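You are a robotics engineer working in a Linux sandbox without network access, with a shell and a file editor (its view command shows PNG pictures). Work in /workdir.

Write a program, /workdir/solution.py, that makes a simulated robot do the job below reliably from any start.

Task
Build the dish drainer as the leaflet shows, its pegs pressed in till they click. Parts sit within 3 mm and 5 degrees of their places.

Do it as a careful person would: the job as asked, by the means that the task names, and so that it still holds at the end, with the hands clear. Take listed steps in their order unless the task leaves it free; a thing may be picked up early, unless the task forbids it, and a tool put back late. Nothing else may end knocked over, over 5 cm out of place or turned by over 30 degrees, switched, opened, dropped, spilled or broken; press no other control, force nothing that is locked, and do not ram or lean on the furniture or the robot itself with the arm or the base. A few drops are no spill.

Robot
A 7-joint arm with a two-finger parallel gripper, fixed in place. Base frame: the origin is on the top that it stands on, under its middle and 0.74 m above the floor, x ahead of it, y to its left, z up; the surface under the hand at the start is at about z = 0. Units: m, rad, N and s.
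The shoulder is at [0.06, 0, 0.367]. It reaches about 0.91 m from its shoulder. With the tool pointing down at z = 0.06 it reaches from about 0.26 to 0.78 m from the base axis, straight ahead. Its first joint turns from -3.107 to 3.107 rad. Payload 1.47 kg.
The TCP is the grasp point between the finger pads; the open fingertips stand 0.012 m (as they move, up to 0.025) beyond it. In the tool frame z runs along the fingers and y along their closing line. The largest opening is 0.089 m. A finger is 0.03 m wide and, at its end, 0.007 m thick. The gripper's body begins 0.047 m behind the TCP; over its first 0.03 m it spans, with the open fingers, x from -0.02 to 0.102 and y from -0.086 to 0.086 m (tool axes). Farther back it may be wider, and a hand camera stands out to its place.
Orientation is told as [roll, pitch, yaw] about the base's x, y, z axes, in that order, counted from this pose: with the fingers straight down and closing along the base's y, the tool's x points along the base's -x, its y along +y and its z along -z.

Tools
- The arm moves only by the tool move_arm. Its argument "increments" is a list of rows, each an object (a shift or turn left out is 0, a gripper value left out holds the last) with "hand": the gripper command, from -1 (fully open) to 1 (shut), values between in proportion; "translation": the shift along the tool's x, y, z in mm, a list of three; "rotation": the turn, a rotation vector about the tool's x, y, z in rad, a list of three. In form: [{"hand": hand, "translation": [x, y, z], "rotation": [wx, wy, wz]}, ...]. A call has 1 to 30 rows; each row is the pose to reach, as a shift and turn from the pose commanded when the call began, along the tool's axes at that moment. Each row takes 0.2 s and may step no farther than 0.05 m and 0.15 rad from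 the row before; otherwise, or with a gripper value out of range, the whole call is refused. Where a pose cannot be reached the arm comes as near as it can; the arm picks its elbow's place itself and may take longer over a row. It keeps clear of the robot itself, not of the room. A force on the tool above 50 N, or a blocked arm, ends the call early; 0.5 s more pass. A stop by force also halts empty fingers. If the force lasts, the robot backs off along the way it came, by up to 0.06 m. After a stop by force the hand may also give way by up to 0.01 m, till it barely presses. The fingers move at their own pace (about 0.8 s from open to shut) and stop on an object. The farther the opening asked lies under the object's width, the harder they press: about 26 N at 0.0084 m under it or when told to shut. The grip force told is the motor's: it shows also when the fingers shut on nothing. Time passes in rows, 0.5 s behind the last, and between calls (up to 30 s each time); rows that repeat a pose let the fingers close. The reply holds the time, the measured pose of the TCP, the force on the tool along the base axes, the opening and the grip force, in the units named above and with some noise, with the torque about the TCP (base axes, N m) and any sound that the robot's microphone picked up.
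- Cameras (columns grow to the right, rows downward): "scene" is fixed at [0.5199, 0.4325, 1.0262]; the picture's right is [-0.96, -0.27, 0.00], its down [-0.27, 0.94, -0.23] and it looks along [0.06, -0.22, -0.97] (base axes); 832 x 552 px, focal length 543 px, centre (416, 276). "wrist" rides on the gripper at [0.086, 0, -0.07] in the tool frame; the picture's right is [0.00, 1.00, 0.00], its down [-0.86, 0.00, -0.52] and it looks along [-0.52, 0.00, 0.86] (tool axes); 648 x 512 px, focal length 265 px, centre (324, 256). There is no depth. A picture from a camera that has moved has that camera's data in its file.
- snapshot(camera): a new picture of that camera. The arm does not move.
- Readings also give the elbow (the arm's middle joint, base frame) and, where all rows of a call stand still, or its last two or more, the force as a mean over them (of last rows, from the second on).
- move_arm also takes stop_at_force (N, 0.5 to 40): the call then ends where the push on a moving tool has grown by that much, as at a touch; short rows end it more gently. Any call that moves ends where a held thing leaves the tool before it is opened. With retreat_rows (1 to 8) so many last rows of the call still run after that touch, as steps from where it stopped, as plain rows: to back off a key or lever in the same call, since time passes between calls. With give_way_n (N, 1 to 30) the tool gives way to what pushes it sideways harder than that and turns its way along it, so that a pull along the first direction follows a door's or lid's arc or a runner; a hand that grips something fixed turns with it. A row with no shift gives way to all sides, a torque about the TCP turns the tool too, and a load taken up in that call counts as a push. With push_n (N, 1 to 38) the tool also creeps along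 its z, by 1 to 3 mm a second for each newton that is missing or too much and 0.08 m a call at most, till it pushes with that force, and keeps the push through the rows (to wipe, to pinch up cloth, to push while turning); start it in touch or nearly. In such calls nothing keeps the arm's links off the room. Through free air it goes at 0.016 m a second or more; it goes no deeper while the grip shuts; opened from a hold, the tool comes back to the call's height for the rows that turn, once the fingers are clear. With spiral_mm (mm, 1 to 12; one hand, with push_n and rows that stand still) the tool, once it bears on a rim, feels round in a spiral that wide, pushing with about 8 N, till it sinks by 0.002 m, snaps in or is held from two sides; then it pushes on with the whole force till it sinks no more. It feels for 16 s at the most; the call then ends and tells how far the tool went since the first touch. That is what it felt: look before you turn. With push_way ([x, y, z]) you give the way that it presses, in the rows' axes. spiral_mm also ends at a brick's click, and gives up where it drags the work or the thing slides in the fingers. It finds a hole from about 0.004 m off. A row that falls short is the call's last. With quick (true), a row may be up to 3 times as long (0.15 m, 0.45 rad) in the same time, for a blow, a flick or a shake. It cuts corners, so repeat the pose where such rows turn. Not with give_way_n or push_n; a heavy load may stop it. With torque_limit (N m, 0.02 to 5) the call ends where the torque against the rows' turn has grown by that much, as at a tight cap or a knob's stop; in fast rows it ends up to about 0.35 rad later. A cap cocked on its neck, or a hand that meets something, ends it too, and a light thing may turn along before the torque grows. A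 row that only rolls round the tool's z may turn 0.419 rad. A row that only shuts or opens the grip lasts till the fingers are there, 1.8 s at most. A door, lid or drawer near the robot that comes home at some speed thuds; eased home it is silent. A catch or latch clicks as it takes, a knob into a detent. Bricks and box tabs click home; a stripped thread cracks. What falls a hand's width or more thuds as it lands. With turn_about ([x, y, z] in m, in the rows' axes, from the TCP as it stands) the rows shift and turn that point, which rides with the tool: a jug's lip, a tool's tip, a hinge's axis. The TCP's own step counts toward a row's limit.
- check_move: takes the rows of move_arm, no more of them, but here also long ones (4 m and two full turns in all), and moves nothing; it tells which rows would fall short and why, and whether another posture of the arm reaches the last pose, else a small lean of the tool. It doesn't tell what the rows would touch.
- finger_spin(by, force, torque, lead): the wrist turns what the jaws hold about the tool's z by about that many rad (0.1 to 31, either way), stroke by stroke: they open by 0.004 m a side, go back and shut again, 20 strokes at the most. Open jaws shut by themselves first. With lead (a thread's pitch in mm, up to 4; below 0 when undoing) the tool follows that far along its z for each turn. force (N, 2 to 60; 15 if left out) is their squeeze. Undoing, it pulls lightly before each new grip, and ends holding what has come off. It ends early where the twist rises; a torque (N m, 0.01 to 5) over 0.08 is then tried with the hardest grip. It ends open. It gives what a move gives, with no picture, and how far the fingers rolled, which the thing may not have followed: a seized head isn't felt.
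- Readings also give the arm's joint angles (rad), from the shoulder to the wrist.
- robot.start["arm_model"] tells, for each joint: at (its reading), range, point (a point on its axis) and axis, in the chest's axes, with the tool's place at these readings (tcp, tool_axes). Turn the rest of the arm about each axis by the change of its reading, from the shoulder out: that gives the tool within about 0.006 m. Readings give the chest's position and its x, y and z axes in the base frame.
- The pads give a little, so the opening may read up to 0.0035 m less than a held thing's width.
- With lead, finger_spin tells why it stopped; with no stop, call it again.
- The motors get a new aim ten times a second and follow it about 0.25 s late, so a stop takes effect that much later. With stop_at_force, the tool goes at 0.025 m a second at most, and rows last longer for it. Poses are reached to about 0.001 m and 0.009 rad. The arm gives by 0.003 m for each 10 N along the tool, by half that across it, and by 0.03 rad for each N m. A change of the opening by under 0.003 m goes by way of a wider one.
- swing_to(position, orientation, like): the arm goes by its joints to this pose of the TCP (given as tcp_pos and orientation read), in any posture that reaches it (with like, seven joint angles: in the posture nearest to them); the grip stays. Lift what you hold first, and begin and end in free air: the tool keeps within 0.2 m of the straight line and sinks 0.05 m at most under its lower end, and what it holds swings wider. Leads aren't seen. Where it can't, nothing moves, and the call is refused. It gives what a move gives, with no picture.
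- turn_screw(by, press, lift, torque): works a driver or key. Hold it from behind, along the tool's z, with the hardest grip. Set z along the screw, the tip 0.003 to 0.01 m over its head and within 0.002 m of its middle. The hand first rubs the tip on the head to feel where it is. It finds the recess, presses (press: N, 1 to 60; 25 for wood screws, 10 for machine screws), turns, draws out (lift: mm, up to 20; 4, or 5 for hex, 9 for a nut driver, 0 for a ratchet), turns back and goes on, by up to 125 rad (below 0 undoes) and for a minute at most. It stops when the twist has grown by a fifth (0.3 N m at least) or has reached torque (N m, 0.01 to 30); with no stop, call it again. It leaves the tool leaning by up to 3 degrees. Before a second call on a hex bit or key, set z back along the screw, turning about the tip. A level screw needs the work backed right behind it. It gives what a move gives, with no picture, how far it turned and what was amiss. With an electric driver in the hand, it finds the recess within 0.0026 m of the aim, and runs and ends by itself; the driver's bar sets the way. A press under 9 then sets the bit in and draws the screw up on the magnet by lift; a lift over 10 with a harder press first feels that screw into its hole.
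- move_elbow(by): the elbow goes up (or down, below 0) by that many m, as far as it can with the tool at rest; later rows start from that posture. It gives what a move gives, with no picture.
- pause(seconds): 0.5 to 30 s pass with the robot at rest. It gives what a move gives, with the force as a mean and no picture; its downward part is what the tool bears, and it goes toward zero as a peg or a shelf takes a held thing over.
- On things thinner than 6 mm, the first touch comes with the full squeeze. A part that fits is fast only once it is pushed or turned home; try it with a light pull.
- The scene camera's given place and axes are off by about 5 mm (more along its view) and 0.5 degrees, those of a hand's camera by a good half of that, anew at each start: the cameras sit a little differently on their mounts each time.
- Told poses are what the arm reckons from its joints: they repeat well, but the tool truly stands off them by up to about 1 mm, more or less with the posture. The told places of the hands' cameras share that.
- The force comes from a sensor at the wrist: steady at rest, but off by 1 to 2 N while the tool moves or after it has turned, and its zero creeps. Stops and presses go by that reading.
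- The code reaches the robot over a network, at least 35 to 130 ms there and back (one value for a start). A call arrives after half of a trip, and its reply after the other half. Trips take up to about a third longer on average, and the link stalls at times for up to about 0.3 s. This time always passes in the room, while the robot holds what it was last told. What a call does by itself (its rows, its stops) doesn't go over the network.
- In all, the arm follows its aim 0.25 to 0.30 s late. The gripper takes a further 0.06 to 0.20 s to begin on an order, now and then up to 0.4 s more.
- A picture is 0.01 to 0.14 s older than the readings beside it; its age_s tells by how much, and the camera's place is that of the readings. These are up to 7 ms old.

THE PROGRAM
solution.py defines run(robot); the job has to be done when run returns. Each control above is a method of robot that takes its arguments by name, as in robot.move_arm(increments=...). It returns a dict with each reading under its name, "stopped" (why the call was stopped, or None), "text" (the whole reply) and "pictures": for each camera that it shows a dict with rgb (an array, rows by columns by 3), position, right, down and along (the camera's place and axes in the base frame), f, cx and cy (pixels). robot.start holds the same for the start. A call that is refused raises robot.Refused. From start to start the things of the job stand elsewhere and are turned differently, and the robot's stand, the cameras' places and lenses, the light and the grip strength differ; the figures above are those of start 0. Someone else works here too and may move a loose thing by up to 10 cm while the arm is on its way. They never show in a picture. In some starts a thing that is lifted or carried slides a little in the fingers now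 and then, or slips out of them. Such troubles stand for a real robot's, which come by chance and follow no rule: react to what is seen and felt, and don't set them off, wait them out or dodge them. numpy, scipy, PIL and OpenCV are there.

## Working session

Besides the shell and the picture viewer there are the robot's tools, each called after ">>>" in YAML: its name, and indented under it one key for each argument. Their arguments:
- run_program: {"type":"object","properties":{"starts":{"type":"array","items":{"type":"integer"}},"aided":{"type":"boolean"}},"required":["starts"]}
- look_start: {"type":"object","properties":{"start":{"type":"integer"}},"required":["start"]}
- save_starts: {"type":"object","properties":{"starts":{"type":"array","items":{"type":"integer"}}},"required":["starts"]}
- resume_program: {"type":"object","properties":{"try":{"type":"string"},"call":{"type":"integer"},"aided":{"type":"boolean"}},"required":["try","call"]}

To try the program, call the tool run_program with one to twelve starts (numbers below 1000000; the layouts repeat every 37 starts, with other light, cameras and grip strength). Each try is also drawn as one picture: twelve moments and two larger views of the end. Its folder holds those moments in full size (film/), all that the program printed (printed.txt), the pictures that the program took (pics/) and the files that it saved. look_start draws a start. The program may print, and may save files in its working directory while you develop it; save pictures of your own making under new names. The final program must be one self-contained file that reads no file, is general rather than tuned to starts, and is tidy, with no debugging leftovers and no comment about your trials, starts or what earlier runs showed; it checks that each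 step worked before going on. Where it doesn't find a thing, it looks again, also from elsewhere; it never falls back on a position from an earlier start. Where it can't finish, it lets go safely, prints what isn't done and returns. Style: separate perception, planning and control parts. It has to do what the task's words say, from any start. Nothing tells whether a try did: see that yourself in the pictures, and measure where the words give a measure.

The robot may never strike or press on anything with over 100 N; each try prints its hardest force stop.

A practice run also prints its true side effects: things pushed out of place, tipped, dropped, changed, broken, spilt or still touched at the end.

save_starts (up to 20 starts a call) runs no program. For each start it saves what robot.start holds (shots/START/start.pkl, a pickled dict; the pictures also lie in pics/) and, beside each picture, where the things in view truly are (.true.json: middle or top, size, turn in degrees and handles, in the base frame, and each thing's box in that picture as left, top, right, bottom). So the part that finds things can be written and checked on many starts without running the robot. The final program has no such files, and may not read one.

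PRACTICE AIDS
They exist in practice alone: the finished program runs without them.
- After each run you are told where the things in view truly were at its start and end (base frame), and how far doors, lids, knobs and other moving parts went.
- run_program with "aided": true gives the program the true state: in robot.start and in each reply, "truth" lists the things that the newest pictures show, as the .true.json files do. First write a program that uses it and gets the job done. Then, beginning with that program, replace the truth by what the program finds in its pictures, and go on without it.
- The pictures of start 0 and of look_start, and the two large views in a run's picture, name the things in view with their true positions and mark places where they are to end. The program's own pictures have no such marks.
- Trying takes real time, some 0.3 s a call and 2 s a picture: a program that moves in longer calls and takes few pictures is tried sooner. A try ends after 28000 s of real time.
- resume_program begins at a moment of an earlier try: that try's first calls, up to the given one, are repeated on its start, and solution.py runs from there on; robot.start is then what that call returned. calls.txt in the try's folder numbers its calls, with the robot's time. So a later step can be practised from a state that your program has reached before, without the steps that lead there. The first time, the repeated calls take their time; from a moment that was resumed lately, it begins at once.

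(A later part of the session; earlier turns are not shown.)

```bash
cd /workdir; cat src/28_scene.py
```

```text
def refit(body, views, others, leeway, random):
    """Fits a body that may be some way off its guess, and tells how well it then matches."""
    changes = random.normal(size=(600, 6)) @ leeway.T * 1.5
    rotations = turn(changes[:, 3:]) @ body.pose[:3, :3]
    places = body.middle + changes[:, :3] + rotations @ (body.shape.spots[0] - body.shape.middle)
    guesses = Guesses(body.shape, places, rotations)
    guesses = guesses.leaders(guesses.scores(views, 120), 3, 4 * MM)
    trials = [Body(body.shape, body.pose)] + [guesses.body(i) for i in range(len(guesses.places))]
    scores = []
    for trial in trials:
        fit(trial, views, others, leeway, 5)
        scores.append(likeness(trial, views, others))
    best = int(np.argmax(scores + np.eye(len(trials))[0] * 0.05))
    body.pose = trials[best].pose
    return scores[best]


def lookalikes(body):
    """Poses that share most of their edges with this one."""
    def flipped(axis):
        return turned(np.eye(4), turn(axis * math.pi), body.shape.middle)

    changes = {RAIL: [frame(X * side * 34 * MM) for side in (-1, 1)],
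               FIN: [frame(Y * y * MM) @ flip for y in (-20, -9, 0, 9, 20) for flip in (np.eye(4), flipped(Z))]
               + [flipped(X), flipped(Y)] + [frame(X * side * 5 * MM) for side in (-1, 1)],
               POT: [flipped(X)]}
    return [Body(body.shape, body.pose @ change) for change in changes.get(body.shape, [])]


class Scene:
    """All that the robot knows of the work place."""

    SURE, LIKELY = 0.5, 0.36
    LOOSE = freedom(3, 4)

    def __init__(self):
        self.mount = Mount()
        self.random = np.random.default_rng(0)
        self.base = None
        self.parts, self.holders = [], []

    @property
    def level(self):
        """The height of the board under the base."""
        return self.base.pose[2, 3] - BASE_THICKNESS * MM

    @property
    def table(self):
        return self.level - BOARD_THICKNESS

    def others(self, body=None):
        return [other for other in [self.base, *self.parts, *self.holders] if other is not body]

    def obstacles(self, body=None):
        return np.concatenate([other.skin() for other in self.others(body)])

    def seat_pose(self, seat):
        return self.base.pose @ seat.pose

    def sits_in(self, part, seat, shift=2.6 * MM, angle=4.2 * DEG):
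        off, tilt = misfit(part, self.seat_pose(seat))
        return part.shape is seat.shape and np.linalg.norm(off) < shift and tilt < angle

    def open_seats(self, shape):
        return [seat for seat in SEATS if seat.shape is shape and not any(self.sits_in(p, seat) for p in self.parts)]

    def loose_parts(self, shape):
        return [part for part in self.parts if part.shape is shape and not any(self.sits_in(part, s) for s in SEATS)]

    def missing(self, shape):
        return STEPS[shape] - sum(part.shape is shape for part in self.parts)

    def search_base(self, views):
        """The base, wherever it stands in the views, or None."""
        guesses = shortlist(resting_guesses(BASE, np.eye(3), BOARD_THICKNESS, views, []), views, 6)
        bodies = [guesses.body(i) for i in range(len(guesses.places))]
        for body in bodies:
            fit(body, views, [], freedom((10, 10, 5), (0, 0, 5)), 12)
        bodies += [Body(BASE, body.pose @ frame(rotation=turn(Z * math.pi))) for body in bodies]
        scores = [likeness(body, views, []) for body in bodies]
        return bodies[int(np.argmax(scores))] if scores and max(scores) > (self.LIKELY if self.parts else self.SURE) else None

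    def calibrate(self, views):
        """Fits the base and the camera's mount together, to views from several sides."""
        for reach in (14, 3):
            fit(self.base, views, self.others(self.base), freedom((5, 5, 5), (0, 0, 2)), reach, self.mount)
        return likeness(self.base, views, self.others(self.base)) > self.SURE

    def follow_board(self, views, held=None):
        """Finds the base in fresh views. Its board is loose, and all that stands on it goes along."""
        others, best = self.others(self.base), (0, None)
        for leeway in (freedom((1.5, 1.5, 0.5), (0, 0, 0.25)), freedom((7, 7, 0.5), (0, 0, 1)), None):
            base = Body(BASE, self.base.pose) if leeway is not None else self.search_base(views)
            if base and leeway is not None:
                refit(base, views, others, leeway, self.random)
            if base:
                best = max(best, (likeness(base, views, others), base), key=lambda option: option[0])
            if best[0] > 0.45:
                break
        if best[0] < 0.3:
            return False
        change = best[1].pose @ inverse(self.base.pose)
        for body in self.others(held):
            body.pose = change @ body.pose
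        return True

    def recheck(self, views):
        """Refits the known parts to fresh views and forgets those that are no longer there."""
        for part in list(self.parts):
            fit(part, views, self.others(part), self.LOOSE, 4)
            if self._sharpen(part, views) < self.LIKELY:
                self.parts.remove(part)

    def _sharpen(self, part, views, lookalike=()):
        """Settles on the best of some poses, and on standing upright if that matches about as well."""
        known = self.others(part)
        for trial in lookalike:
            fit(trial, views, known, self.LOOSE, 4)
        score, part.pose = max(((likeness(trial, views, known), trial.pose) for trial in [part, *lookalike]),
                               key=lambda option: option[0])
        if 1 * DEG < angle_between(part.pose[:3, 2], Z) < 8 * DEG:
            top = apply(part.pose, Z * part.shape.bounds[0, 1, 2])
            upright = Body(part.shape, turned(part.pose, turn_between(part.pose[:3, 2], Z), top))
            fit(upright, views, known, freedom(3, (0.2, 0.2, 2)), 4)
            if likeness(upright, views, known) > score - 0.04:
                part.pose = upright.pose
        return score

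    def _adopt(self, bodies, views):
        """Takes the best matches among the bodies as parts, those in front before those they hide."""
        found = []
        while bodies and self.missing(bodies[0].shape):
            known = self.others()
            for body in bodies:
                if not found or np.linalg.norm(body.middle - found[-1].middle) < 0.06:
                    fit(body, views, known, self.LOOSE, 5)
            bodies = [body for body in bodies if not any(body.overlaps(other) for other in self.parts)]
            scores = [likeness(body, views, known) for body in bodies]
            if not bodies or max(scores) < self.SURE:
                break
            found.append(bodies.pop(int(np.argmax(scores))))
            self.parts.append(found[-1])
        for part in found:
            self._sharpen(part, views, lookalikes(part))

    def _adopt_best(self, guesses, views):
        guesses = shortlist(guesses, views, self.missing(guesses.shape) * 2 + 4).polished(views, self.random)
        self._adopt([guesses.body(i) for i in range(len(guesses.places))], views)

    def find_parts(self, views):
        """Searches for missing parts: upright on the board and in their seats first, then however they may lie."""
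        shapes = (PEG, POT, FIN, RAIL)
        for shape in filter(self.missing, shapes):
            self._adopt([Body(shape, self.seat_pose(seat)) for seat in self.open_seats(shape)], views)
        for shape in filter(self.missing, shapes):
            self._adopt_best(resting_guesses(shape, np.eye(3), self.level, views, self.others()), views)
        for shape in shapes:
            for level, rest in itertools.product((self.level, self.table, self.base.pose[2, 3]), shape.rests):
                if self.missing(shape):
                    self._adopt_best(resting_guesses(shape, rest, level, views, self.others()), views)
        for shape in filter(self.missing, shapes * 2):
            self._adopt_best(strewn_guesses(shape, self.table, views, self.others(), self.random), views)

    def note_holders(self):
        """Fins and pegs that stand upright on the board stand in holders, which stay when they go."""
        for part in self.parts:
            if part.shape in HOLDERS and part.pose[2, 2] > 0.98 and part.skin()[:, 2].min() < self.level + 5 * MM:
                if not any(np.linalg.norm(holder.pose[:3, 3] - part.pose[:3, 3]) < 12 * MM for holder in self.holders):
                    self.holders.append(Body(HOLDERS[part.shape], part.pose))
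```

```bash
cd /workdir; cat src/40_plan.py
```

```text
# ======================================================================================
# Planning
# ======================================================================================


def tool_pose(position, yaw, lean=0 * Z):
    """The tool turned about the vertical by yaw, then leaned by a level rotation vector."""
    return frame(position, turn(lean) @ turn(Z * yaw) @ FINGERS_DOWN)


def backed_off(pose, distance):
    return shifted(pose, -distance * pose[:3, 2])


class Kinematics:
    """The arm's joints, to tell which tool poses it reaches at ease with its elbow up."""

    ELBOW_RANGE = (0.62, 3.0)
    LIMIT_MARGIN = 0.25

    def __init__(self, start):
        model, chest = start["arm_model"], frame(start["chest position"], np.array(start["chest axes"]).T)
        self.at = np.array(model["at"])
        self.low, self.high = np.array(model["range"]).T + np.array([[1], [-1]]) * self.LIMIT_MARGIN
        self.low[3], self.high[3] = self.ELBOW_RANGE
        self.points = apply(chest, model["point"])
        self.axes = unit(np.array(model["axis"]) @ chest[:3, :3].T)
        self.tool = chest @ frame(model["tcp"], Rotation.from_matrix(np.array(model["tool_axes"]).T).as_matrix())
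        self.shoulder = self.points[1]

    def forward(self, joints):
        rotation, origin = np.tile(np.eye(3), (len(joints), 1, 1)), np.zeros((len(joints), 3))
        points, axes = [], []
        for point, axis, angles in zip(self.points, self.axes, (joints - self.at).T):
            points.append(rotation @ point + origin)
            axes.append(rotation @ axis)
            rotation = rotation @ turn(np.outer(angles, axis))
            origin = points[-1] - rotation @ point
        return rotation @ self.tool[:3, 3] + origin, rotation @ self.tool[:3, :3], np.stack(points, 1), np.stack(axes, 1)

    def heading(self, position):
        return math.atan2(position[1] - self.shoulder[1], position[0] - self.shoulder[0])

    def yaw_and_lean(self, pose):
        """Splits a tool pose's rotation; the yaw runs over the last joint's range without a jump."""
        lean, heading = turn_between(-Z, pose[:3, 2]), self.heading(pose[:3, 3])
        level = lean.T @ pose[:3, :3] @ FINGERS_DOWN
        return heading + (math.atan2(level[1, 0], level[0, 0]) - heading) % (2 * math.pi), rotvec_of(lean)

    def solve(self, poses, like=None):
        """Joint angles for tool poses, with the elbow up or like given ones, and whether each is reached."""
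        poses = np.array(poses)
        headings = np.array([self.heading(pose[:3, 3]) for pose in poses])
        joints = np.tile([0, 0.3, 0, 1.9, 0, 0.9, math.pi], (len(poses), 1))
        joints[:, 0] = headings
        joints[:, 6] += headings - [self.yaw_and_lean(pose)[0] for pose in poses]
        if like is not None:
            joints[:] = like
        for _ in range(30):
            place, rotation, points, axes = self.forward(joints)
            error = np.hstack([poses[:, :3, 3] - place, 0.3 * rotvec_of(poses[:, :3, :3] @ rotation.transpose(0, 2, 1))])
            reached = np.linalg.norm(error, axis=1) < 0.7 * MM
            if reached.all():
                break
            slopes = np.concatenate([np.cross(axes, place[:, None] - points), 0.3 * axes], axis=2)
            eager = slopes * np.array([1, 1, 0.3, 1, 1, 1, 1])[:, None]
            change = (eager @ np.linalg.solve(slopes.transpose(0, 2, 1) @ eager + 1e-4 * np.eye(6), error[..., None]))[..., 0]
            change /= np.maximum(1, np.abs(change).max(axis=1, keepdims=True) / 0.4)
            joints = np.clip(joints + change, self.low, self.high)
        return joints, reached

    def swing(self, start, like, end):
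        """The tool's poses while the joints go evenly from those at start to those at end."""
        joints = np.linspace(self.solve([start], like)[0][0], self.solve([end])[0][0], 40)
        return [frame(*pose) for pose in zip(*self.forward(joints)[:2])]

    def between(self, start, end, step, angle):
        """Poses from start (left out) to end, no farther apart than a step and an angle."""
        (yaw_a, lean_a), (yaw_b, lean_b) = self.yaw_and_lean(start), self.yaw_and_lean(end)
        shift = end[:3, 3] - start[:3, 3]
        swing = abs(yaw_b - yaw_a) + np.linalg.norm(lean_b - lean_a)
        count = max(1, math.ceil(max(np.linalg.norm(shift) / step, swing / angle)))
        return [tool_pose(start[:3, 3] + s * shift, yaw_a + s * (yaw_b - yaw_a), lean_a + s * (lean_b - lean_a))
                for s in np.arange(1, count + 1) / count]

    def along(self, corners):
        return [pose for a, b in zip(corners, corners[1:]) for pose in self.between(a, b, 0.012, 0.08)]

    def within_reach(self, pose):
        """The pose, moved level towards or away from the shoulder if the arm needs that."""
        outward = unit((pose[:3, 3] - self.shoulder) * [1, 1, 0])
        options = [shifted(pose, outward * 0.01 * k) for k in sorted(range(-15, 16), key=abs)]
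        return options[int(np.argmax(self.solve(options)[1]))]


class Grasp:
    """A way to hold a part: the tool's pose in the part's frame, once the pads have squared it up.

    depth is how far the fingertips pass into the part's outline; cant is the angle by which the
    pads may be askew as they close, where the arm can't reach the square pose; room and release
    are the gaps beside the pads before and after; a grasp that skims needs the fingertips right
    down on what the part lies on.
    """

    def __init__(self, tip, approach, closing, width, depth, cost, cant=0.0, room=8 * MM, release=6 * MM, skims=False):
        axes = np.column_stack([np.cross(closing, approach), closing, approach])
        self.hold = frame(tip - approach * fingertip_reach(width), axes)
        self.entry = turned(self.hold, turn(axes[:, 0] * cant), tip - approach * depth / 2)
        self.width, self.depth, self.cost, self.cant, self.skims = width, depth, cost, cant, skims
        self.first_touch = width * math.cos(cant) + depth * math.sin(abs(cant))
        self.opening = min(FULL_OPENING, width / math.cos(cant) + depth * math.tan(abs(cant)) + 2 * room)
        self.release = min(FULL_OPENING, width + 2 * release)


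def signed(*values):
    return sorted({sign * value for value in values for sign in (-1, 1)})


def rail_grasps():
    """Grasps across a rail's width from above or below, and shallow ones across its height."""
    for x, pitch, depth, cant, room, side in itertools.product(
            signed(0, 17, 34, 51), signed(0, 15, 30), (22, 16, 11), signed(0, 7, 13, 19), (8, 4), (-1, 1)):
        approach = turn(Y * pitch * DEG) @ -Z
        tip = np.array([x, 0, 28 - depth + 12 * abs(approach[0])]) * MM
        cost = abs(x) / 40 + (22 - depth) / 8 + abs(cant) / 8 + (8 - room) / 5
        yield Grasp(tip, approach, side * Y, 22 * MM, depth * MM, cost, cant * DEG, room * MM)
    for x, cant, room, side in itertools.product(signed(0, 17, 51), signed(0, 7, 13), (8, 4), (-1, 1)):
        cost, options = 3 + abs(x) / 20 + abs(cant) / 5 + (8 - room) / 5, (cant * DEG, room * MM, 2 * MM)
        yield Grasp(np.array([x, 0, 10]) * MM, Z, side * Y, 22 * MM, 10 * MM, cost, *options)
        for way, depth in itertools.product((-1, 1), (9, 7)):
            yield Grasp(np.array([x, way * (depth - 11), 14]) * MM, way * Y, side * Z, 28 * MM, depth * MM, cost - depth / 5, *options)


def fin_grasps():
    """Grasps on a fin's faces from all round its rim, and on its edges for when it lies flat."""
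    rim = FIN.skin[FIN.skin[:, 0] > 0]
    for y, pitch, cant, side in itertools.product(
            signed(0, 20), signed(0, 25, 45, 65), signed(0, 4, 8, 12, 16, 20, 23, 26, 29, 32, 36), (-1, 1)):
        approach, middle = turn(X * pitch * DEG) @ -Z, np.array([0, y, 35]) * MM
        ahead = (rim - middle) @ approach
        edge = ahead[np.abs((rim - middle) @ np.cross(X, approach)) < 4 * MM].min()
        for depth in (30, 21, 15) if abs(cant) < 5 else (21, 15) if abs(cant) < 13 else (15,):
            cost = abs(y) / 20 + (30 - depth) / 12 + abs(cant) / 5
            yield Grasp(middle + approach * (edge + depth * MM), approach, side * X, 6 * MM, depth * MM, cost, cant * DEG, 5.5 * MM)
    for y, pitch, way, below, side in itertools.product(signed(0, 14), signed(0, 20, 45, 58, 68), (-1, 1), (-1.3, 4), (-1, 1)):
        approach = turn(Z * pitch * DEG) @ (way * X)
        across = np.cross(Z, approach) * np.sign(np.cross(Z, approach)[0] * way)
        corner = np.array([way * (3 + below), y, 30.75]) * MM
        tip = corner - 16 * MM * across if pitch else corner
        depth = (6 + below) * MM / math.cos(pitch * DEG)
        yield Grasp(tip, approach, side * Z, 77.5 * MM, depth, 2 + abs(y) / 20 - below / 8, skims=below < 0)


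def round_grasps(width, holds, room):
    """Grasps across a round part: each hold is a height on its axis, an overshoot and a cost."""
    for (height, overshoot, cost), pitch, spin, side in itertools.product(
            holds, (0, 12, 22, 32, 45, 60, 75), range(0, 360, 15), (-1, 1)):
        if pitch or side > 0:
            closing = turn(Z * spin * DEG) @ Y
            approach = turn(closing * pitch * DEG) @ -Z
            tip = Z * height * MM + approach * overshoot * MM
            yield Grasp(tip, approach, side * closing, width, (overshoot + 22) * MM, cost, room=room, skims=overshoot < 0)


GRASPS = {RAIL: list(rail_grasps()), FIN: list(fin_grasps()),
          POT: list(round_grasps(58 * MM, [(74, 22, 0), (82, 18, 0.4), (58, 18, 0.6), (58, 10, 1.2)], 12 * MM)),
          PEG: list(round_grasps(15.6 * MM, [(82, 22, 0), (82, 12, 0.7), (82, 3, 1.4), (82, -2, 2), (82, -7, 2.5)], 8 * MM))}


def gap(boxes, pose, points, far=0.03):
    """The least distance of the points from boxes at a pose, up to far."""
    local = apply(inverse(pose), points)
    local = local[((local > boxes[:, 0].min(axis=0) - far) & (local < boxes[:, 1].max(axis=0) + far)).all(axis=1)]
    return min(far, box_distance(boxes, local).min()) if len(local) else far


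@functools.lru_cache(maxsize=200)
def hand_shape(opening):
    """The boxes of the fingers, those of the rest of the hand, and the corners of them all."""
    fingers, body = np.array(finger_boxes(opening)), np.array(HOUSING + WRIST)
    return fingers, body, box_corners([*fingers, *body])


def hand_gap(pose, opening, points, far):
    fingers, body, _ = hand_shape(opening)
    return min(gap(fingers, pose, points, far), gap(body, pose, points, far + 2 * MM) - 2 * MM)


def hand_bottom(pose, opening):
    return (hand_shape(opening)[2] @ pose[2, :3]).min() + pose[2, 3]


def lean_cost(upward):
    """What it costs to lean the tool, from the upward part of its z."""
    return (math.acos(np.clip(-upward, -1, 1)) / (22 * DEG)) ** 1.5


class Plan:
    """A part, the grasp to take it with, and the seat and turn in which to leave it."""

    def __init__(self, part, grasp, seat, goal):
        self.part, self.grasp, self.seat, self.goal = part, grasp, seat, goal


class Planner:
    """Chooses grasps and paths that the arm reaches and that touch nothing."""

    HOVER = 18 * MM
    TRAVEL_GAP = 10 * MM
    WORK_GAP = 2 * MM
    LEAST_DOWNWARD = 0.2

    def __init__(self, kinematics, scene):
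        self.kinematics, self.scene = kinematics, scene
        self.shunned = []

    def strain(self, pose):
        """What a tool pose costs: for its lean, for the last joint's turn from its middle, and for
        reaching behind the board, where the leaflet leans."""
        spin = abs(self.kinematics.yaw_and_lean(pose)[0] - self.kinematics.heading(pose[:3, 3]) - math.pi)
        corners = apply(inverse(self.scene.base.pose) @ pose, hand_shape(FULL_OPENING / 2)[2])
        behind = max(0, (-0.135 - 0.7 * corners[:, 2] - corners[:, 1]).max())
        return lean_cost(pose[2, 2]) + 0.1 * spin + 2 * max(0, spin - 2.2) + behind / 0.008

    def workable(self, options, points, floor, own=None, batch=40):
        """Of (cost, tool pose, grasp, opening) options, yields the clear and reachable ones, cheapest first."""
        options = [option for option in options if hand_bottom(option[1], option[2].width) > floor + 0.8 * MM]
        options.sort(key=lambda option: option[0])
        for first in range(0, len(options), batch):
            clear = []
            for cost, pose, grasp, opening in options[first:first + batch]:
                hover = backed_off(pose, grasp.depth + self.HOVER)
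                room = hand_gap(pose, opening, points, 0.012)
                if room > self.WORK_GAP and hand_gap(hover, opening, points, 0.012) > self.WORK_GAP \
                        and (own is None or gap(np.array(HOUSING), pose, own, 0.01) > 6 * MM):
                    clear.append((cost + (0.012 - room) / 0.008, pose, grasp, [pose, hover, shifted(pose, 0.035 * Z)]))
            if clear:
                reached = self.kinematics.solve([pose for option in clear for pose in option[3]])[1].reshape(-1, 3).all(axis=1)
                yield from (option[:3] for option in sorted(itertools.compress(clear, reached), key=lambda option: option[0]))

    def near(self, place, part):
        points = self.scene.obstacles(part)
        return points[np.linalg.norm(points - place, axis=1) < 0.38]

    def takings(self, part, grasps):
        """Of (cost, grasp) pairs, yields the workable ways to take a part."""
        options = []
        for cost, grasp in grasps:
            tool = part.pose @ grasp.entry
            if -tool[2, 2] > self.LEAST_DOWNWARD:
                shun = sum(1.5 for other in self.shunned if np.abs(other - tool).max() < 0.02)
                options.append((cost + self.strain(tool) + shun, tool, grasp, grasp.opening))
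        floor = min(self.scene.level, part.skin()[:, 2].min())
        return self.workable(options, self.near(part.middle, part), floor, part.skin())

    def can_take(self, plan):
        return any(self.takings(plan.part, [(0, plan.grasp)]))

    def pick_and_place(self, part, seat):
        """The cheapest plan to take a part to a seat with one grasp, or None."""
        if part.shape.symmetry == ROUND:
            axis = part.pose[:3, 2]
            facing = turn(Z * math.atan2(axis[1], axis[0])) if axis[2] < 0.998 else np.eye(3)
            part.pose = nearest_twin(part.shape, part.pose, frame(rotation=turn_between(Z, axis) @ facing))
        spins = range(0, 360, 360 // part.shape.symmetry if part.shape.symmetry != ROUND else 15)
        goals = np.array([self.scene.seat_pose(seat) @ frame(rotation=turn(Z * spin * DEG)) for spin in spins])
        upward = {grasp: (goals[:, 2, :3] @ grasp.hold[:3, 2]).min() for grasp in GRASPS[part.shape]}
        grasps = [(grasp.cost + lean_cost(up), grasp) for grasp, up in upward.items() if -up > self.LEAST_DOWNWARD]
        there, found = self.near(goals[0, :3, 3], part), []
        for cost, _, grasp in itertools.islice(self.takings(part, grasps), 150):
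            if found and (len(found) > 5 or cost > min(option[0] for option in found)):
                break
            options = [(self.strain(tool), tool, grasp, grasp.release) for tool in goals @ grasp.hold
                       if -tool[2, 2] > self.LEAST_DOWNWARD]
            for more, tool, _ in itertools.islice(self.workable(options, there, self.scene.level - 1 * MM), 1):
                found.append((cost + more - lean_cost(upward[grasp]), Plan(part, grasp, seat, tool @ inverse(grasp.hold))))
        return min(found, key=lambda option: option[0])[1] if found else None

    def is_free(self, seat, part):
        """Whether no other loose part lies where this one is to go."""
        placed = Body(part.shape, self.scene.seat_pose(seat))
        loose = [other for shape in STEPS for other in self.scene.loose_parts(shape) if other is not part]
        return all(placed.distance(other.skin()).min() > 1 * MM for other in loose)

    def next_plan(self, shape):
        """Takes the handiest loose part to the open seat farthest from it, or else to a stopover."""
        scene = self.scene
        for part in sorted(scene.loose_parts(shape), key=lambda part: np.linalg.norm(part.middle - scene.base.middle)):
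            seats = sorted(scene.open_seats(shape), key=lambda seat: -np.linalg.norm(scene.seat_pose(seat)[:3, 3] - part.middle))
            seats += itertools.takewhile(lambda stop: not scene.sits_in(part, stop, 12 * MM, 12 * DEG), STOPOVERS[shape])
            for seat in seats:
                plan = self.is_free(seat, part) and self.pick_and_place(part, seat)
                if plan:
                    return plan
        raise Trouble(f"no loose {shape.name} can be taken" if scene.loose_parts(shape) else f"a {shape.name} can't be found")

    def _lowest_route(self, start, goal, room, crossing, via=(), level=True):
        """Corners of the lowest path (up, across, down) along which there is enough room."""
        kinematics = self.kinematics
        ends = [(pose[:3, 3], room(pose)) for pose in (start, goal)]

        def clear(pose):
            at_ends = [at_end - 1.5 * MM + 0.15 * np.linalg.norm((pose[:3, 3] - end)[:2]) for end, at_end in ends]
            return room(pose) > min(self.TRAVEL_GAP, *at_ends)

        for height in np.arange(max(start[2, 3], goal[2, 3]) if level else start[2, 3], 0.42, 0.012):
            corners = [kinematics.within_reach(shifted(pose, max(0, height - pose[2, 3]) * Z)) for pose in (start, *via, goal)]
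            if all(map(clear, kinematics.along([start, corners[0]]) + kinematics.along([corners[-1], goal]))):
                path = crossing(corners)
                if all(map(clear, path)) and kinematics.solve(path[::3] + corners[-1:])[1].all():
                    return corners
        return None

    def swing_route(self, start, joints, goal, opening):
        """Two poses over start and goal between which the empty hand can swing by the joints."""
        points = self.scene.obstacles()

        def room(pose):
            return min(hand_gap(pose, opening, points, 0.015), hand_bottom(pose, opening) - self.scene.level)

        corners = self._lowest_route(start, goal, room, lambda ends: self.kinematics.swing(ends[0], joints, ends[1]))
        if not corners:
            raise Trouble("no clear path for the hand")
        return corners

    def carry_route(self, start, goal, opening, part, hold):
        """Corners of a path of straight lines that keeps the hand and the part in it low but clear."""
        points, grip = self.scene.obstacles(part), inverse(hold)

        def room(pose):
            lowest = min(apply(pose @ grip, part.shape.skin)[:, 2].min(), hand_bottom(pose, opening))
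            return min(hand_gap(pose, opening, points, 0.015), gap(part.shape.boxes, pose @ grip, points, 0.015),
                       lowest - self.scene.level)

        for via in ([], [tool_pose(self.scene.base.middle, math.pi)]):
            corners = self._lowest_route(start, goal, room, self.kinematics.along, via, level=False)
            if corners:
                return corners
        raise Trouble(f"no clear path for the {part.shape.name}")
```

```bash
cd /workdir; cat src/60_control.py src/80_job.py
```

```text
# ======================================================================================
# Control
# ======================================================================================


class Trouble(Exception):
    """A step didn't go as planned; the robot has to look afresh before it goes on."""


class Arm:
    """Moves the tool through poses in the base frame, and watches for stops and lost parts.

    pose is where the tool is measured to be; aim is where it was last told to be.
    """

    def __init__(self, robot, kinematics):
        self.robot, self.kinematics = robot, kinematics
        self.reply = robot.start
        self.aim = self.pose
        self.command = self.sent = -1.0
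        self.part = self.grasp = self.hold = None
        self.clicked = False

    @property
    def pose(self):
        return frame(self.reply["tcp_pos"], Rotation.from_euler("xyz", self.reply["orientation"]).as_matrix() @ FINGERS_DOWN)

    @property
    def opening(self):
        return self.reply["width"]

    @property
    def widest(self):
        """The opening that the fingers have or are on their way to."""
        return max(self.opening, (1 - self.command) / 2 * FULL_OPENING)

    @property
    def orders_pending(self):
        return self.command != self.sent

    def _call(self, tool, **arguments):
        try:
            self.reply = tool(**arguments)
        except self.robot.Refused as refusal:
            raise Trouble(f"a move was refused: {refusal}") from None
        self.clicked |= any(line.startswith("heard") and ("snap" in line or "click" in line)
                            for line in self.reply["text"].splitlines())

    def _send(self, poses, **options):
        """One call through these poses; tells whether it ran to its end."""
        back = inverse(self.aim)
        rows = [{"hand": self.command, "translation": ((back @ pose)[:3, 3] / MM).tolist(),
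                 "rotation": rotvec_of((back @ pose)[:3, :3]).tolist()} for pose in poses]
        self._call(self.robot.move_arm, increments=rows, **options)
        self.sent, text = self.command, self.reply["text"]
        done = not self.reply["stopped"] and "out of reach" not in text
        if "on the row's line" in text:
            way = unit(poses[-1][:3, 3] - self.aim[:3, 3])
            self.aim = shifted(self.aim, way * (way @ (self.pose[:3, 3] - self.aim[:3, 3])))
        else:
            self.aim = poses[-1] if done and "push_n" not in options else self.pose
        if self.part:
            self.part.pose = self.pose @ inverse(self.hold)
            if "left the tool" in text or self.opening < self.grasp.width - 3.5 * MM:
                name, self.part = self.part.shape.name, None
                raise Trouble(f"the {name} slipped out of the fingers")
        return done

    def note_grip(self):
        self.hold = inverse(self.part.pose) @ self.pose

    def set_opening(self, opening):
        self.command = float(np.clip(1 - 2 * opening / FULL_OPENING, -1, 1))

    def move(self, *corners, step=0.04):
        """Goes through free air, with a short halt at each corner so that it isn't cut."""
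        poses, last = [], self.aim
        for corner in corners:
            if np.abs(corner - last).max() > 1e-4:
                poses += poses[-1:] + self.kinematics.between(last, corner, step, 0.13)
                last = corner
        poses = poses or [last]
        for first in range(0, len(poses), 30):
            batch = poses[first:first + 30]
            self._send(batch)
            if self.reply["stopped"] or np.linalg.norm(self.pose[:3, 3] - batch[-1][:3, 3]) > 7 * MM:
                self.aim = self.pose
                raise Trouble("the arm fell short of its aim")

    def settle(self, pose):
        """Goes a short way, and takes out what the first move leaves over."""
        self.move(pose, step=0.01)
        miss = (pose[:3, 3] - self.pose[:3, 3]) * [1, 1, 0]
        if np.linalg.norm(miss) > 0.7 * MM:
            self.move(shifted(self.aim, miss))

    def feel(self, shift, force):
        """Shifts the tool slowly, as far as it can without pushing harder; tells whether it went all the way."""
        poses = self.kinematics.between(self.aim, shifted(self.aim, shift), 0.005, 0.03)
        return all(self._send(poses[first:first + 30], stop_at_force=force) for first in range(0, len(poses), 30))

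    def feel_round(self, force, radius):
        """Bears down and feels round in a spiral for the way in."""
        self._send([self.aim] * 8, push_n=force, push_way=(-self.aim[2, :3]).tolist(), spiral_mm=radius / MM)

    def close(self, part, grasp, hold, opening=0.0):
        self.set_opening(opening)
        self._send([self.aim])
        if not grasp.width - 3 * MM < self.opening < max(grasp.width, grasp.first_touch) + 3.5 * MM:
            raise Trouble(f"the fingers didn't close on the {part.shape.name}")
        self.part, self.grasp, self.hold = part, grasp, hold

    def open(self, opening):
        self.part = None
        self.set_opening(opening)
        self._send([self.aim])

    def swing(self, pose):
        """Goes to a pose in free air by the joints, which puts the elbow up."""
        joints = self.kinematics.solve([pose])[0][0]
        orientation = Rotation.from_matrix(pose[:3, :3] @ FINGERS_DOWN).as_euler("xyz")
        self._call(self.robot.swing_to, position=pose[:3, 3].tolist(), orientation=orientation.tolist(), like=joints.tolist())
        self.aim = pose
        if self.reply["stopped"] or np.linalg.norm(self.pose[:3, 3] - pose[:3, 3]) > 7 * MM:
            self.aim = self.pose
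            raise Trouble("the arm was stopped on its way")

    def look(self, mount):
        picture = self.robot.snapshot(camera="wrist")["pictures"]["wrist"]
        return View(picture, self.pose, self.opening, mount)


class Observer:
    """Takes the camera to where it sees the work, and keeps the scene up to date."""

    SAFE_HEIGHT = 0.38
    FIRST_LOOKS = [(0.58, 0.05), (0.45, 0.25), (0.45, -0.2), (0.42, 0.0), (0.68, 0.2), (0.66, -0.2)]
    # Viewpoints: the tool's offset from the base in m, its yaw, and its lean about x and y in degrees.
    SURVEY = [((0.22, 0.02, 0.19), 180, (0, -14)), ((0.21, 0.03, 0.17), 90, (0, -8)), ((0.0, -0.01, 0.17), 90, (-26, 0)),
              ((-0.17, 0.02, 0.22), 90, (0, 0)), ((-0.19, 0.03, 0.22), 180, (0, 0)), ((-0.17, 0.11, 0.22), 270, (0, 0)),
              ((0.02, 0.05, 0.17), 270, (26, 0)), ((0.02, 0.0, 0.18), 180, (0, 0))]
    WIDER_SURVEY = [((0.2, 0.14, 0.2), 180, (0, -10)), ((0.18, 0.16, 0.2), 270, (0, -6)), ((-0.03, 0.2, 0.2), 180, (0, 0)),
                    ((-0.22, 0.22, 0.22), 200, (0, 0)), ((-0.2, -0.06, 0.3), 160, (0, 0)), ((0.18, -0.05, 0.28), 120, (0, -8))]
    INSPECTION = [((-0.04, 0.06, 0.17), 270, (0, 0)), ((0.06, 0.02, 0.17), 180, (0, 0)), ((0.05, 0.0, 0.17), 90, (0, 0))]

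    def __init__(self, arm, scene, planner):
        self.arm, self.scene, self.planner = arm, scene, planner
        self.calibrated = False

    def look(self):
        return self.arm.look(self.scene.mount)

    def go_to(self, goal):
        """Takes the empty hand to a pose."""
        arm = self.arm
        over_start, over_goal = self.planner.swing_route(arm.aim, arm.reply["joint angles"], goal, arm.widest)
        if np.abs(over_start - arm.aim).max() > 2 * MM or arm.orders_pending:
            arm.move(over_start)
        arm.swing(over_goal)
        if np.abs(over_goal - goal).max() > 2 * MM:
            arm.move(goal)

    def look_from(self, viewpoints):
        views = []
        self.arm.set_opening(FULL_OPENING)
        for offset, yaw, lean in viewpoints:
            pose = tool_pose(self.scene.base.middle + offset, yaw * DEG, np.array([*lean, 0]) * DEG)
            self.go_to(self.planner.kinematics.within_reach(pose))
            views.append(self.look())
        return views

    def find_base(self):
        """Looks down from high above till the base shows."""
        self.arm.move(shifted(self.arm.aim, max(0, self.SAFE_HEIGHT - self.arm.aim[2, 3]) * Z))
        for place in self.FIRST_LOOKS:
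            self.arm.swing(self.planner.kinematics.within_reach(tool_pose((*place, self.SAFE_HEIGHT - 0.04), math.pi)))
            view = self.look()
            self.scene.base = self.scene.search_base([view])
            if self.scene.base:
                return view
        raise Trouble("the base can't be found")

    def follow_board(self, views, held=None):
        if not self.scene.follow_board(views, held):
            raise Trouble("the base can't be made out")

    def survey(self):
        """Finds the base and all parts, with more pictures from further out if some are missing."""
        scene = self.scene
        if self.calibrated:
            views = self.look_from(self.SURVEY)
            self.follow_board(views)
            scene.recheck(views)
        else:
            views = [self.find_base()] + self.look_from(self.SURVEY)
            self.calibrated = scene.calibrate(views)
            if not self.calibrated:
                raise Trouble("the base can't be measured")
        scene.find_parts(views)
        if any(map(scene.missing, STEPS)):
            scene.find_parts(views + self.look_from(self.WIDER_SURVEY))
        scene.note_holders()

    def inspect(self):
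        views = self.look_from(self.INSPECTION)
        self.follow_board(views)
        self.scene.recheck(views)

    def check_seated(self, part, seat):
        """Looks at a part that was just let go, from beside it."""
        arm, scene = self.arm, self.scene
        aside = arm.aim[:3, 1] * [0.05, 0.05, 0] * np.sign(arm.aim[0, 1] + arm.aim[1, 1])
        self.go_to(self.planner.kinematics.within_reach(shifted(arm.aim, aside + 0.015 * Z)))
        views = [self.look()]
        self.follow_board(views)
        score = refit(part, views, scene.others(part), freedom((0.7, 0.7, 2.5), 1.2), scene.random)
        if score < Scene.LIKELY or not scene.sits_in(part, seat):
            raise Trouble(f"the {part.shape.name} doesn't look seated")

    def check_before_taking(self, part):
        scene, before = self.scene, Body(part.shape, part.pose)
        score = refit(part, [self.look()], scene.others(part), freedom((2, 2, 0.7), (0.7, 0.7, 1.5)), scene.random)
        part.pose = nearest_twin(part.shape, part.pose, before.pose)
        if score < Scene.LIKELY or np.linalg.norm(part.middle - before.middle) > 8 * MM:
            raise Trouble(f"the {part.shape.name} is not where it was")

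    def check_in_hand(self):
        """Finds how the held part has slid or turned between the pads, and where the base now is."""
        arm, scene, part = self.arm, self.scene, self.arm.part
        views, axes = [self.look()], arm.pose[:3, :3]
        edge_on = part.shape is FIN and arm.grasp.width < 0.01
        leeway = freedom((0.5, 0.6, 2), 0.5, axes) if edge_on else freedom((2, 0.6, 4), (0.8, 4, 0.8), axes)
        for widening in (1, 2.5):
            trial = Body(part.shape, part.pose)
            if refit(trial, views, scene.others(part), leeway * widening, scene.random) > Scene.LIKELY:
                part.pose = nearest_twin(part.shape, trial.pose, part.pose)
                arm.note_grip()
                break
        scene.follow_board(views, part)


class Handler:
    """Takes a part, carries it and puts it in."""

    LIFT = 28 * MM

    def __init__(self, arm, scene, planner, observer):
        self.arm, self.scene, self.planner, self.observer = arm, scene, planner, observer
        self.origin = None

    def line_up(self, plan):
        """Hovers over the part and looks at it from there; tells whether the plan still holds."""
        self.arm.set_opening(plan.grasp.opening)
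        self.observer.go_to(backed_off(plan.part.pose @ plan.grasp.entry, plan.grasp.depth + Planner.HOVER))
        self.observer.check_before_taking(plan.part)
        return self.planner.can_take(plan)

    def reach_in(self, part, grasp):
        """Brings the open fingers round the part; where they meet the ground, leaves them room to close."""
        arm, target = self.arm, part.pose @ grasp.entry
        arm.move(backed_off(target, grasp.depth + 6 * MM), step=0.01)
        free = arm.feel(target[:3, 3] - arm.pose[:3, 3], 8)
        if np.linalg.norm(target[:3, 3] - arm.pose[:3, 3]) > 3.5 * MM:
            raise Trouble(f"the fingers were held up on their way to the {part.shape.name}")
        sinking = (fingertip_reach(grasp.width) - fingertip_reach(grasp.opening)) * -target[2, 2]
        if grasp.skims and free:
            arm.feel(-(sinking + 3.5 * MM) * Z, 4)
        if grasp.skims or not free:
            arm.move(shifted(arm.aim, (sinking + 0.5 * MM) * Z))

    def take(self, part, grasp):
        """Grips the part and lifts it clear. Askew pads would wedge a fin in its slot, so they pinch lightly at first."""
        arm, target = self.arm, part.pose @ grasp.entry
        self.origin = part.pose
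        self.planner.shunned.append(target)
        self.reach_in(part, grasp)
        off = inverse(target) @ arm.pose
        hold = grasp.hold @ frame(off[:3, 3] * [1, 0, 1], turn(rotvec_of(off[:3, :3]) * Y))
        wedges = part.shape is FIN and abs(grasp.cant) > 6 * DEG and part.pose[2, 2] > 0.99
        arm.close(part, grasp, hold, grasp.first_touch - 3.5 * MM if wedges else 0)
        eased = 9 * MM if wedges else 0
        loose = not wedges or arm.feel(eased * Z, 12)
        arm.set_opening(0)
        if not (loose and arm.feel((self.LIFT - eased) * Z, 15)):
            arm.open(grasp.opening)
            raise Trouble(f"the {part.shape.name} is stuck")
        self.planner.shunned.pop()

    def carry(self, pose):
        """Takes the held part to a pose."""
        arm = self.arm
        tool = pose @ arm.hold
        arm.move(*self.planner.carry_route(arm.aim, tool, arm.opening, arm.part, arm.hold), tool, step=0.03)

    def over_seat(self, plan, height):
        return shifted(nearest_twin(plan.part.shape, self.scene.seat_pose(plan.seat), plan.goal), height * Z)

    def height(self, plan):
        return plan.part.pose[2, 3] - self.over_seat(plan, 0)[2, 3]

    def insert(self, plan, search):
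        """Lines the held part up over its seat and feels it in; tells whether it went in."""
        arm, entry = self.arm, plan.seat.entry
        self.carry(self.over_seat(plan, entry + 14 * MM))
        self.observer.check_in_hand()
        arm.settle(self.over_seat(plan, entry + 4 * MM) @ arm.hold)
        arm.clicked = False
        for force in (8, 13):
            if self.height(plan) > 1.5 * MM:
                arm.feel(-(self.height(plan) + 1 * MM) * Z, force)
        if search and self.height(plan) > entry - 5 * MM:
            arm.feel_round(10, 3.5 * MM)
        if self.height(plan) > entry - 5 * MM:
            return False
        if plan.part.shape is PEG and not arm.clicked:
            arm.feel(-(self.height(plan) + 6 * MM) * Z, 20)
        return True

    def put_in(self, plan):
        for attempt in range(4):
            if self.insert(plan, search=attempt > 0):
                return
            self.arm.feel((plan.seat.entry + 8 * MM - self.height(plan)) * Z, 20)
        raise Trouble(f"the {plan.part.shape.name} doesn't go in")

    def set_down(self, pose):
        """Lowers the held part to a pose, till it touches."""
        self.carry(shifted(pose, 0.02 * Z))
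        self.arm.feel(-0.024 * Z, 4)

    def let_go(self):
        arm, grasp = self.arm, self.arm.grasp
        if arm.reply["ft_force"][2] > 4:
            arm.move(shifted(arm.pose, 0.5 * MM * Z))
        arm.open(grasp.release)
        arm.move(backed_off(arm.aim, grasp.depth + Planner.HOVER), step=0.015)

    def press_home(self, peg, seat):
        """Presses on a peg's cap with the shut fingertips till it clicks."""
        arm = self.arm
        top = apply(self.scene.seat_pose(seat), Z * (PEG.bounds[0, 1, 2] + fingertip_reach(0)))
        touch = tool_pose(top, math.pi)
        arm.set_opening(0)
        self.observer.go_to(shifted(touch, 0.03 * Z))
        arm.settle(shifted(touch, 0.014 * Z))
        arm.feel(-0.024 * Z, 24)
        arm.move(shifted(touch, 0.04 * Z), step=0.02)
        peg.pose = self.scene.seat_pose(seat)

    def carry_out(self, plan):
        """Takes the part to its seat or stopover and lets it go there."""
        self.take(plan.part, plan.grasp)
        if plan.seat.entry:
            self.put_in(plan)
        else:
            self.set_down(self.over_seat(plan, 0))
        self.let_go()
        plan.part.pose = self.over_seat(plan, 0)
        if plan.part.shape is PEG and plan.seat in SEATS and not self.arm.clicked:
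            self.press_home(plan.part, plan.seat)

    def back_away(self):
        """Puts a held part back, or at least down, and draws the open hand clear."""
        arm = self.arm
        if arm.part:
            with contextlib.suppress(Trouble):
                self.set_down(self.origin)
        if arm.part:
            arm.feel(-max(arm.part.skin()[:, 2].min() - self.scene.table, MM) * Z, 4)
        arm.open(min(FULL_OPENING, max(arm.opening + 10 * MM, arm.grasp.release if arm.grasp else 0)))
        arm.feel(-0.045 * arm.aim[:3, 2], 20)


class Builder:
    """Goes through the steps of the leaflet, and looks afresh whenever something goes amiss."""

    PATIENCE = 8

    def __init__(self, robot):
        kinematics = Kinematics(robot.start)
        self.arm, self.scene = Arm(robot, kinematics), Scene()
        self.planner = Planner(kinematics, self.scene)
        self.observer = Observer(self.arm, self.scene, self.planner)
        self.handler = Handler(self.arm, self.scene, self.planner, self.observer)

    def left_to_do(self):
        """How many of each part are not yet seated, in the leaflet's order. Rails that bear fins are in place."""
        left = {shape: len(self.scene.open_seats(shape)) for shape in STEPS} if self.scene.base else dict(STEPS)
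        if left[FIN] < STEPS[FIN]:
            left[RAIL] = 0
        return {shape: count for shape, count in left.items() if count}

    def seat_one(self, shape):
        """Seats one more part, or takes it a stage nearer to that."""
        scene = self.scene
        if shape is PEG:
            for peg, seat in itertools.product(scene.loose_parts(PEG), scene.open_seats(PEG)):
                if scene.sits_in(peg, seat, 9 * MM):
                    self.handler.press_home(peg, seat)
                    return self.observer.check_seated(peg, seat)
        for _ in range(3):
            plan = self.planner.next_plan(shape)
            if self.handler.line_up(plan):
                break
        else:
            raise Trouble(f"no grip on the {shape.name} stays within reach")
        self.handler.carry_out(plan)
        if plan.seat in SEATS:
            self.observer.check_seated(plan.part, plan.seat)
        else:
            self.observer.survey()

    def build(self):
        """Works till the drainer stands and has been looked over, or till it makes no more headway."""
        fewest, idle, surveyed = math.inf, 0, False
        while idle < self.PATIENCE:
            try:
                if not surveyed:
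                    self.observer.survey()
                    surveyed = True
                if self.left_to_do():
                    self.seat_one(next(iter(self.left_to_do())))
                if not self.left_to_do():
                    self.observer.inspect()
                    if not self.left_to_do():
                        return
                    surveyed = False
            except Trouble as trouble:
                print(f"Looking again: {trouble}.")
                surveyed = False
                with contextlib.suppress(Trouble):
                    self.handler.back_away()
            left = sum(self.left_to_do().values())
            fewest, idle = min(fewest, left), 0 if left < fewest else idle + 1


def run(robot):
    builder = Builder(robot)
    builder.build()
    left = builder.left_to_do()
    if left:
        print("Not done, still to be seated: " + ", ".join(f"{count} x {shape.name}" for shape, count in left.items()) + ".")
    else:
        print("The drainer is built.")
```

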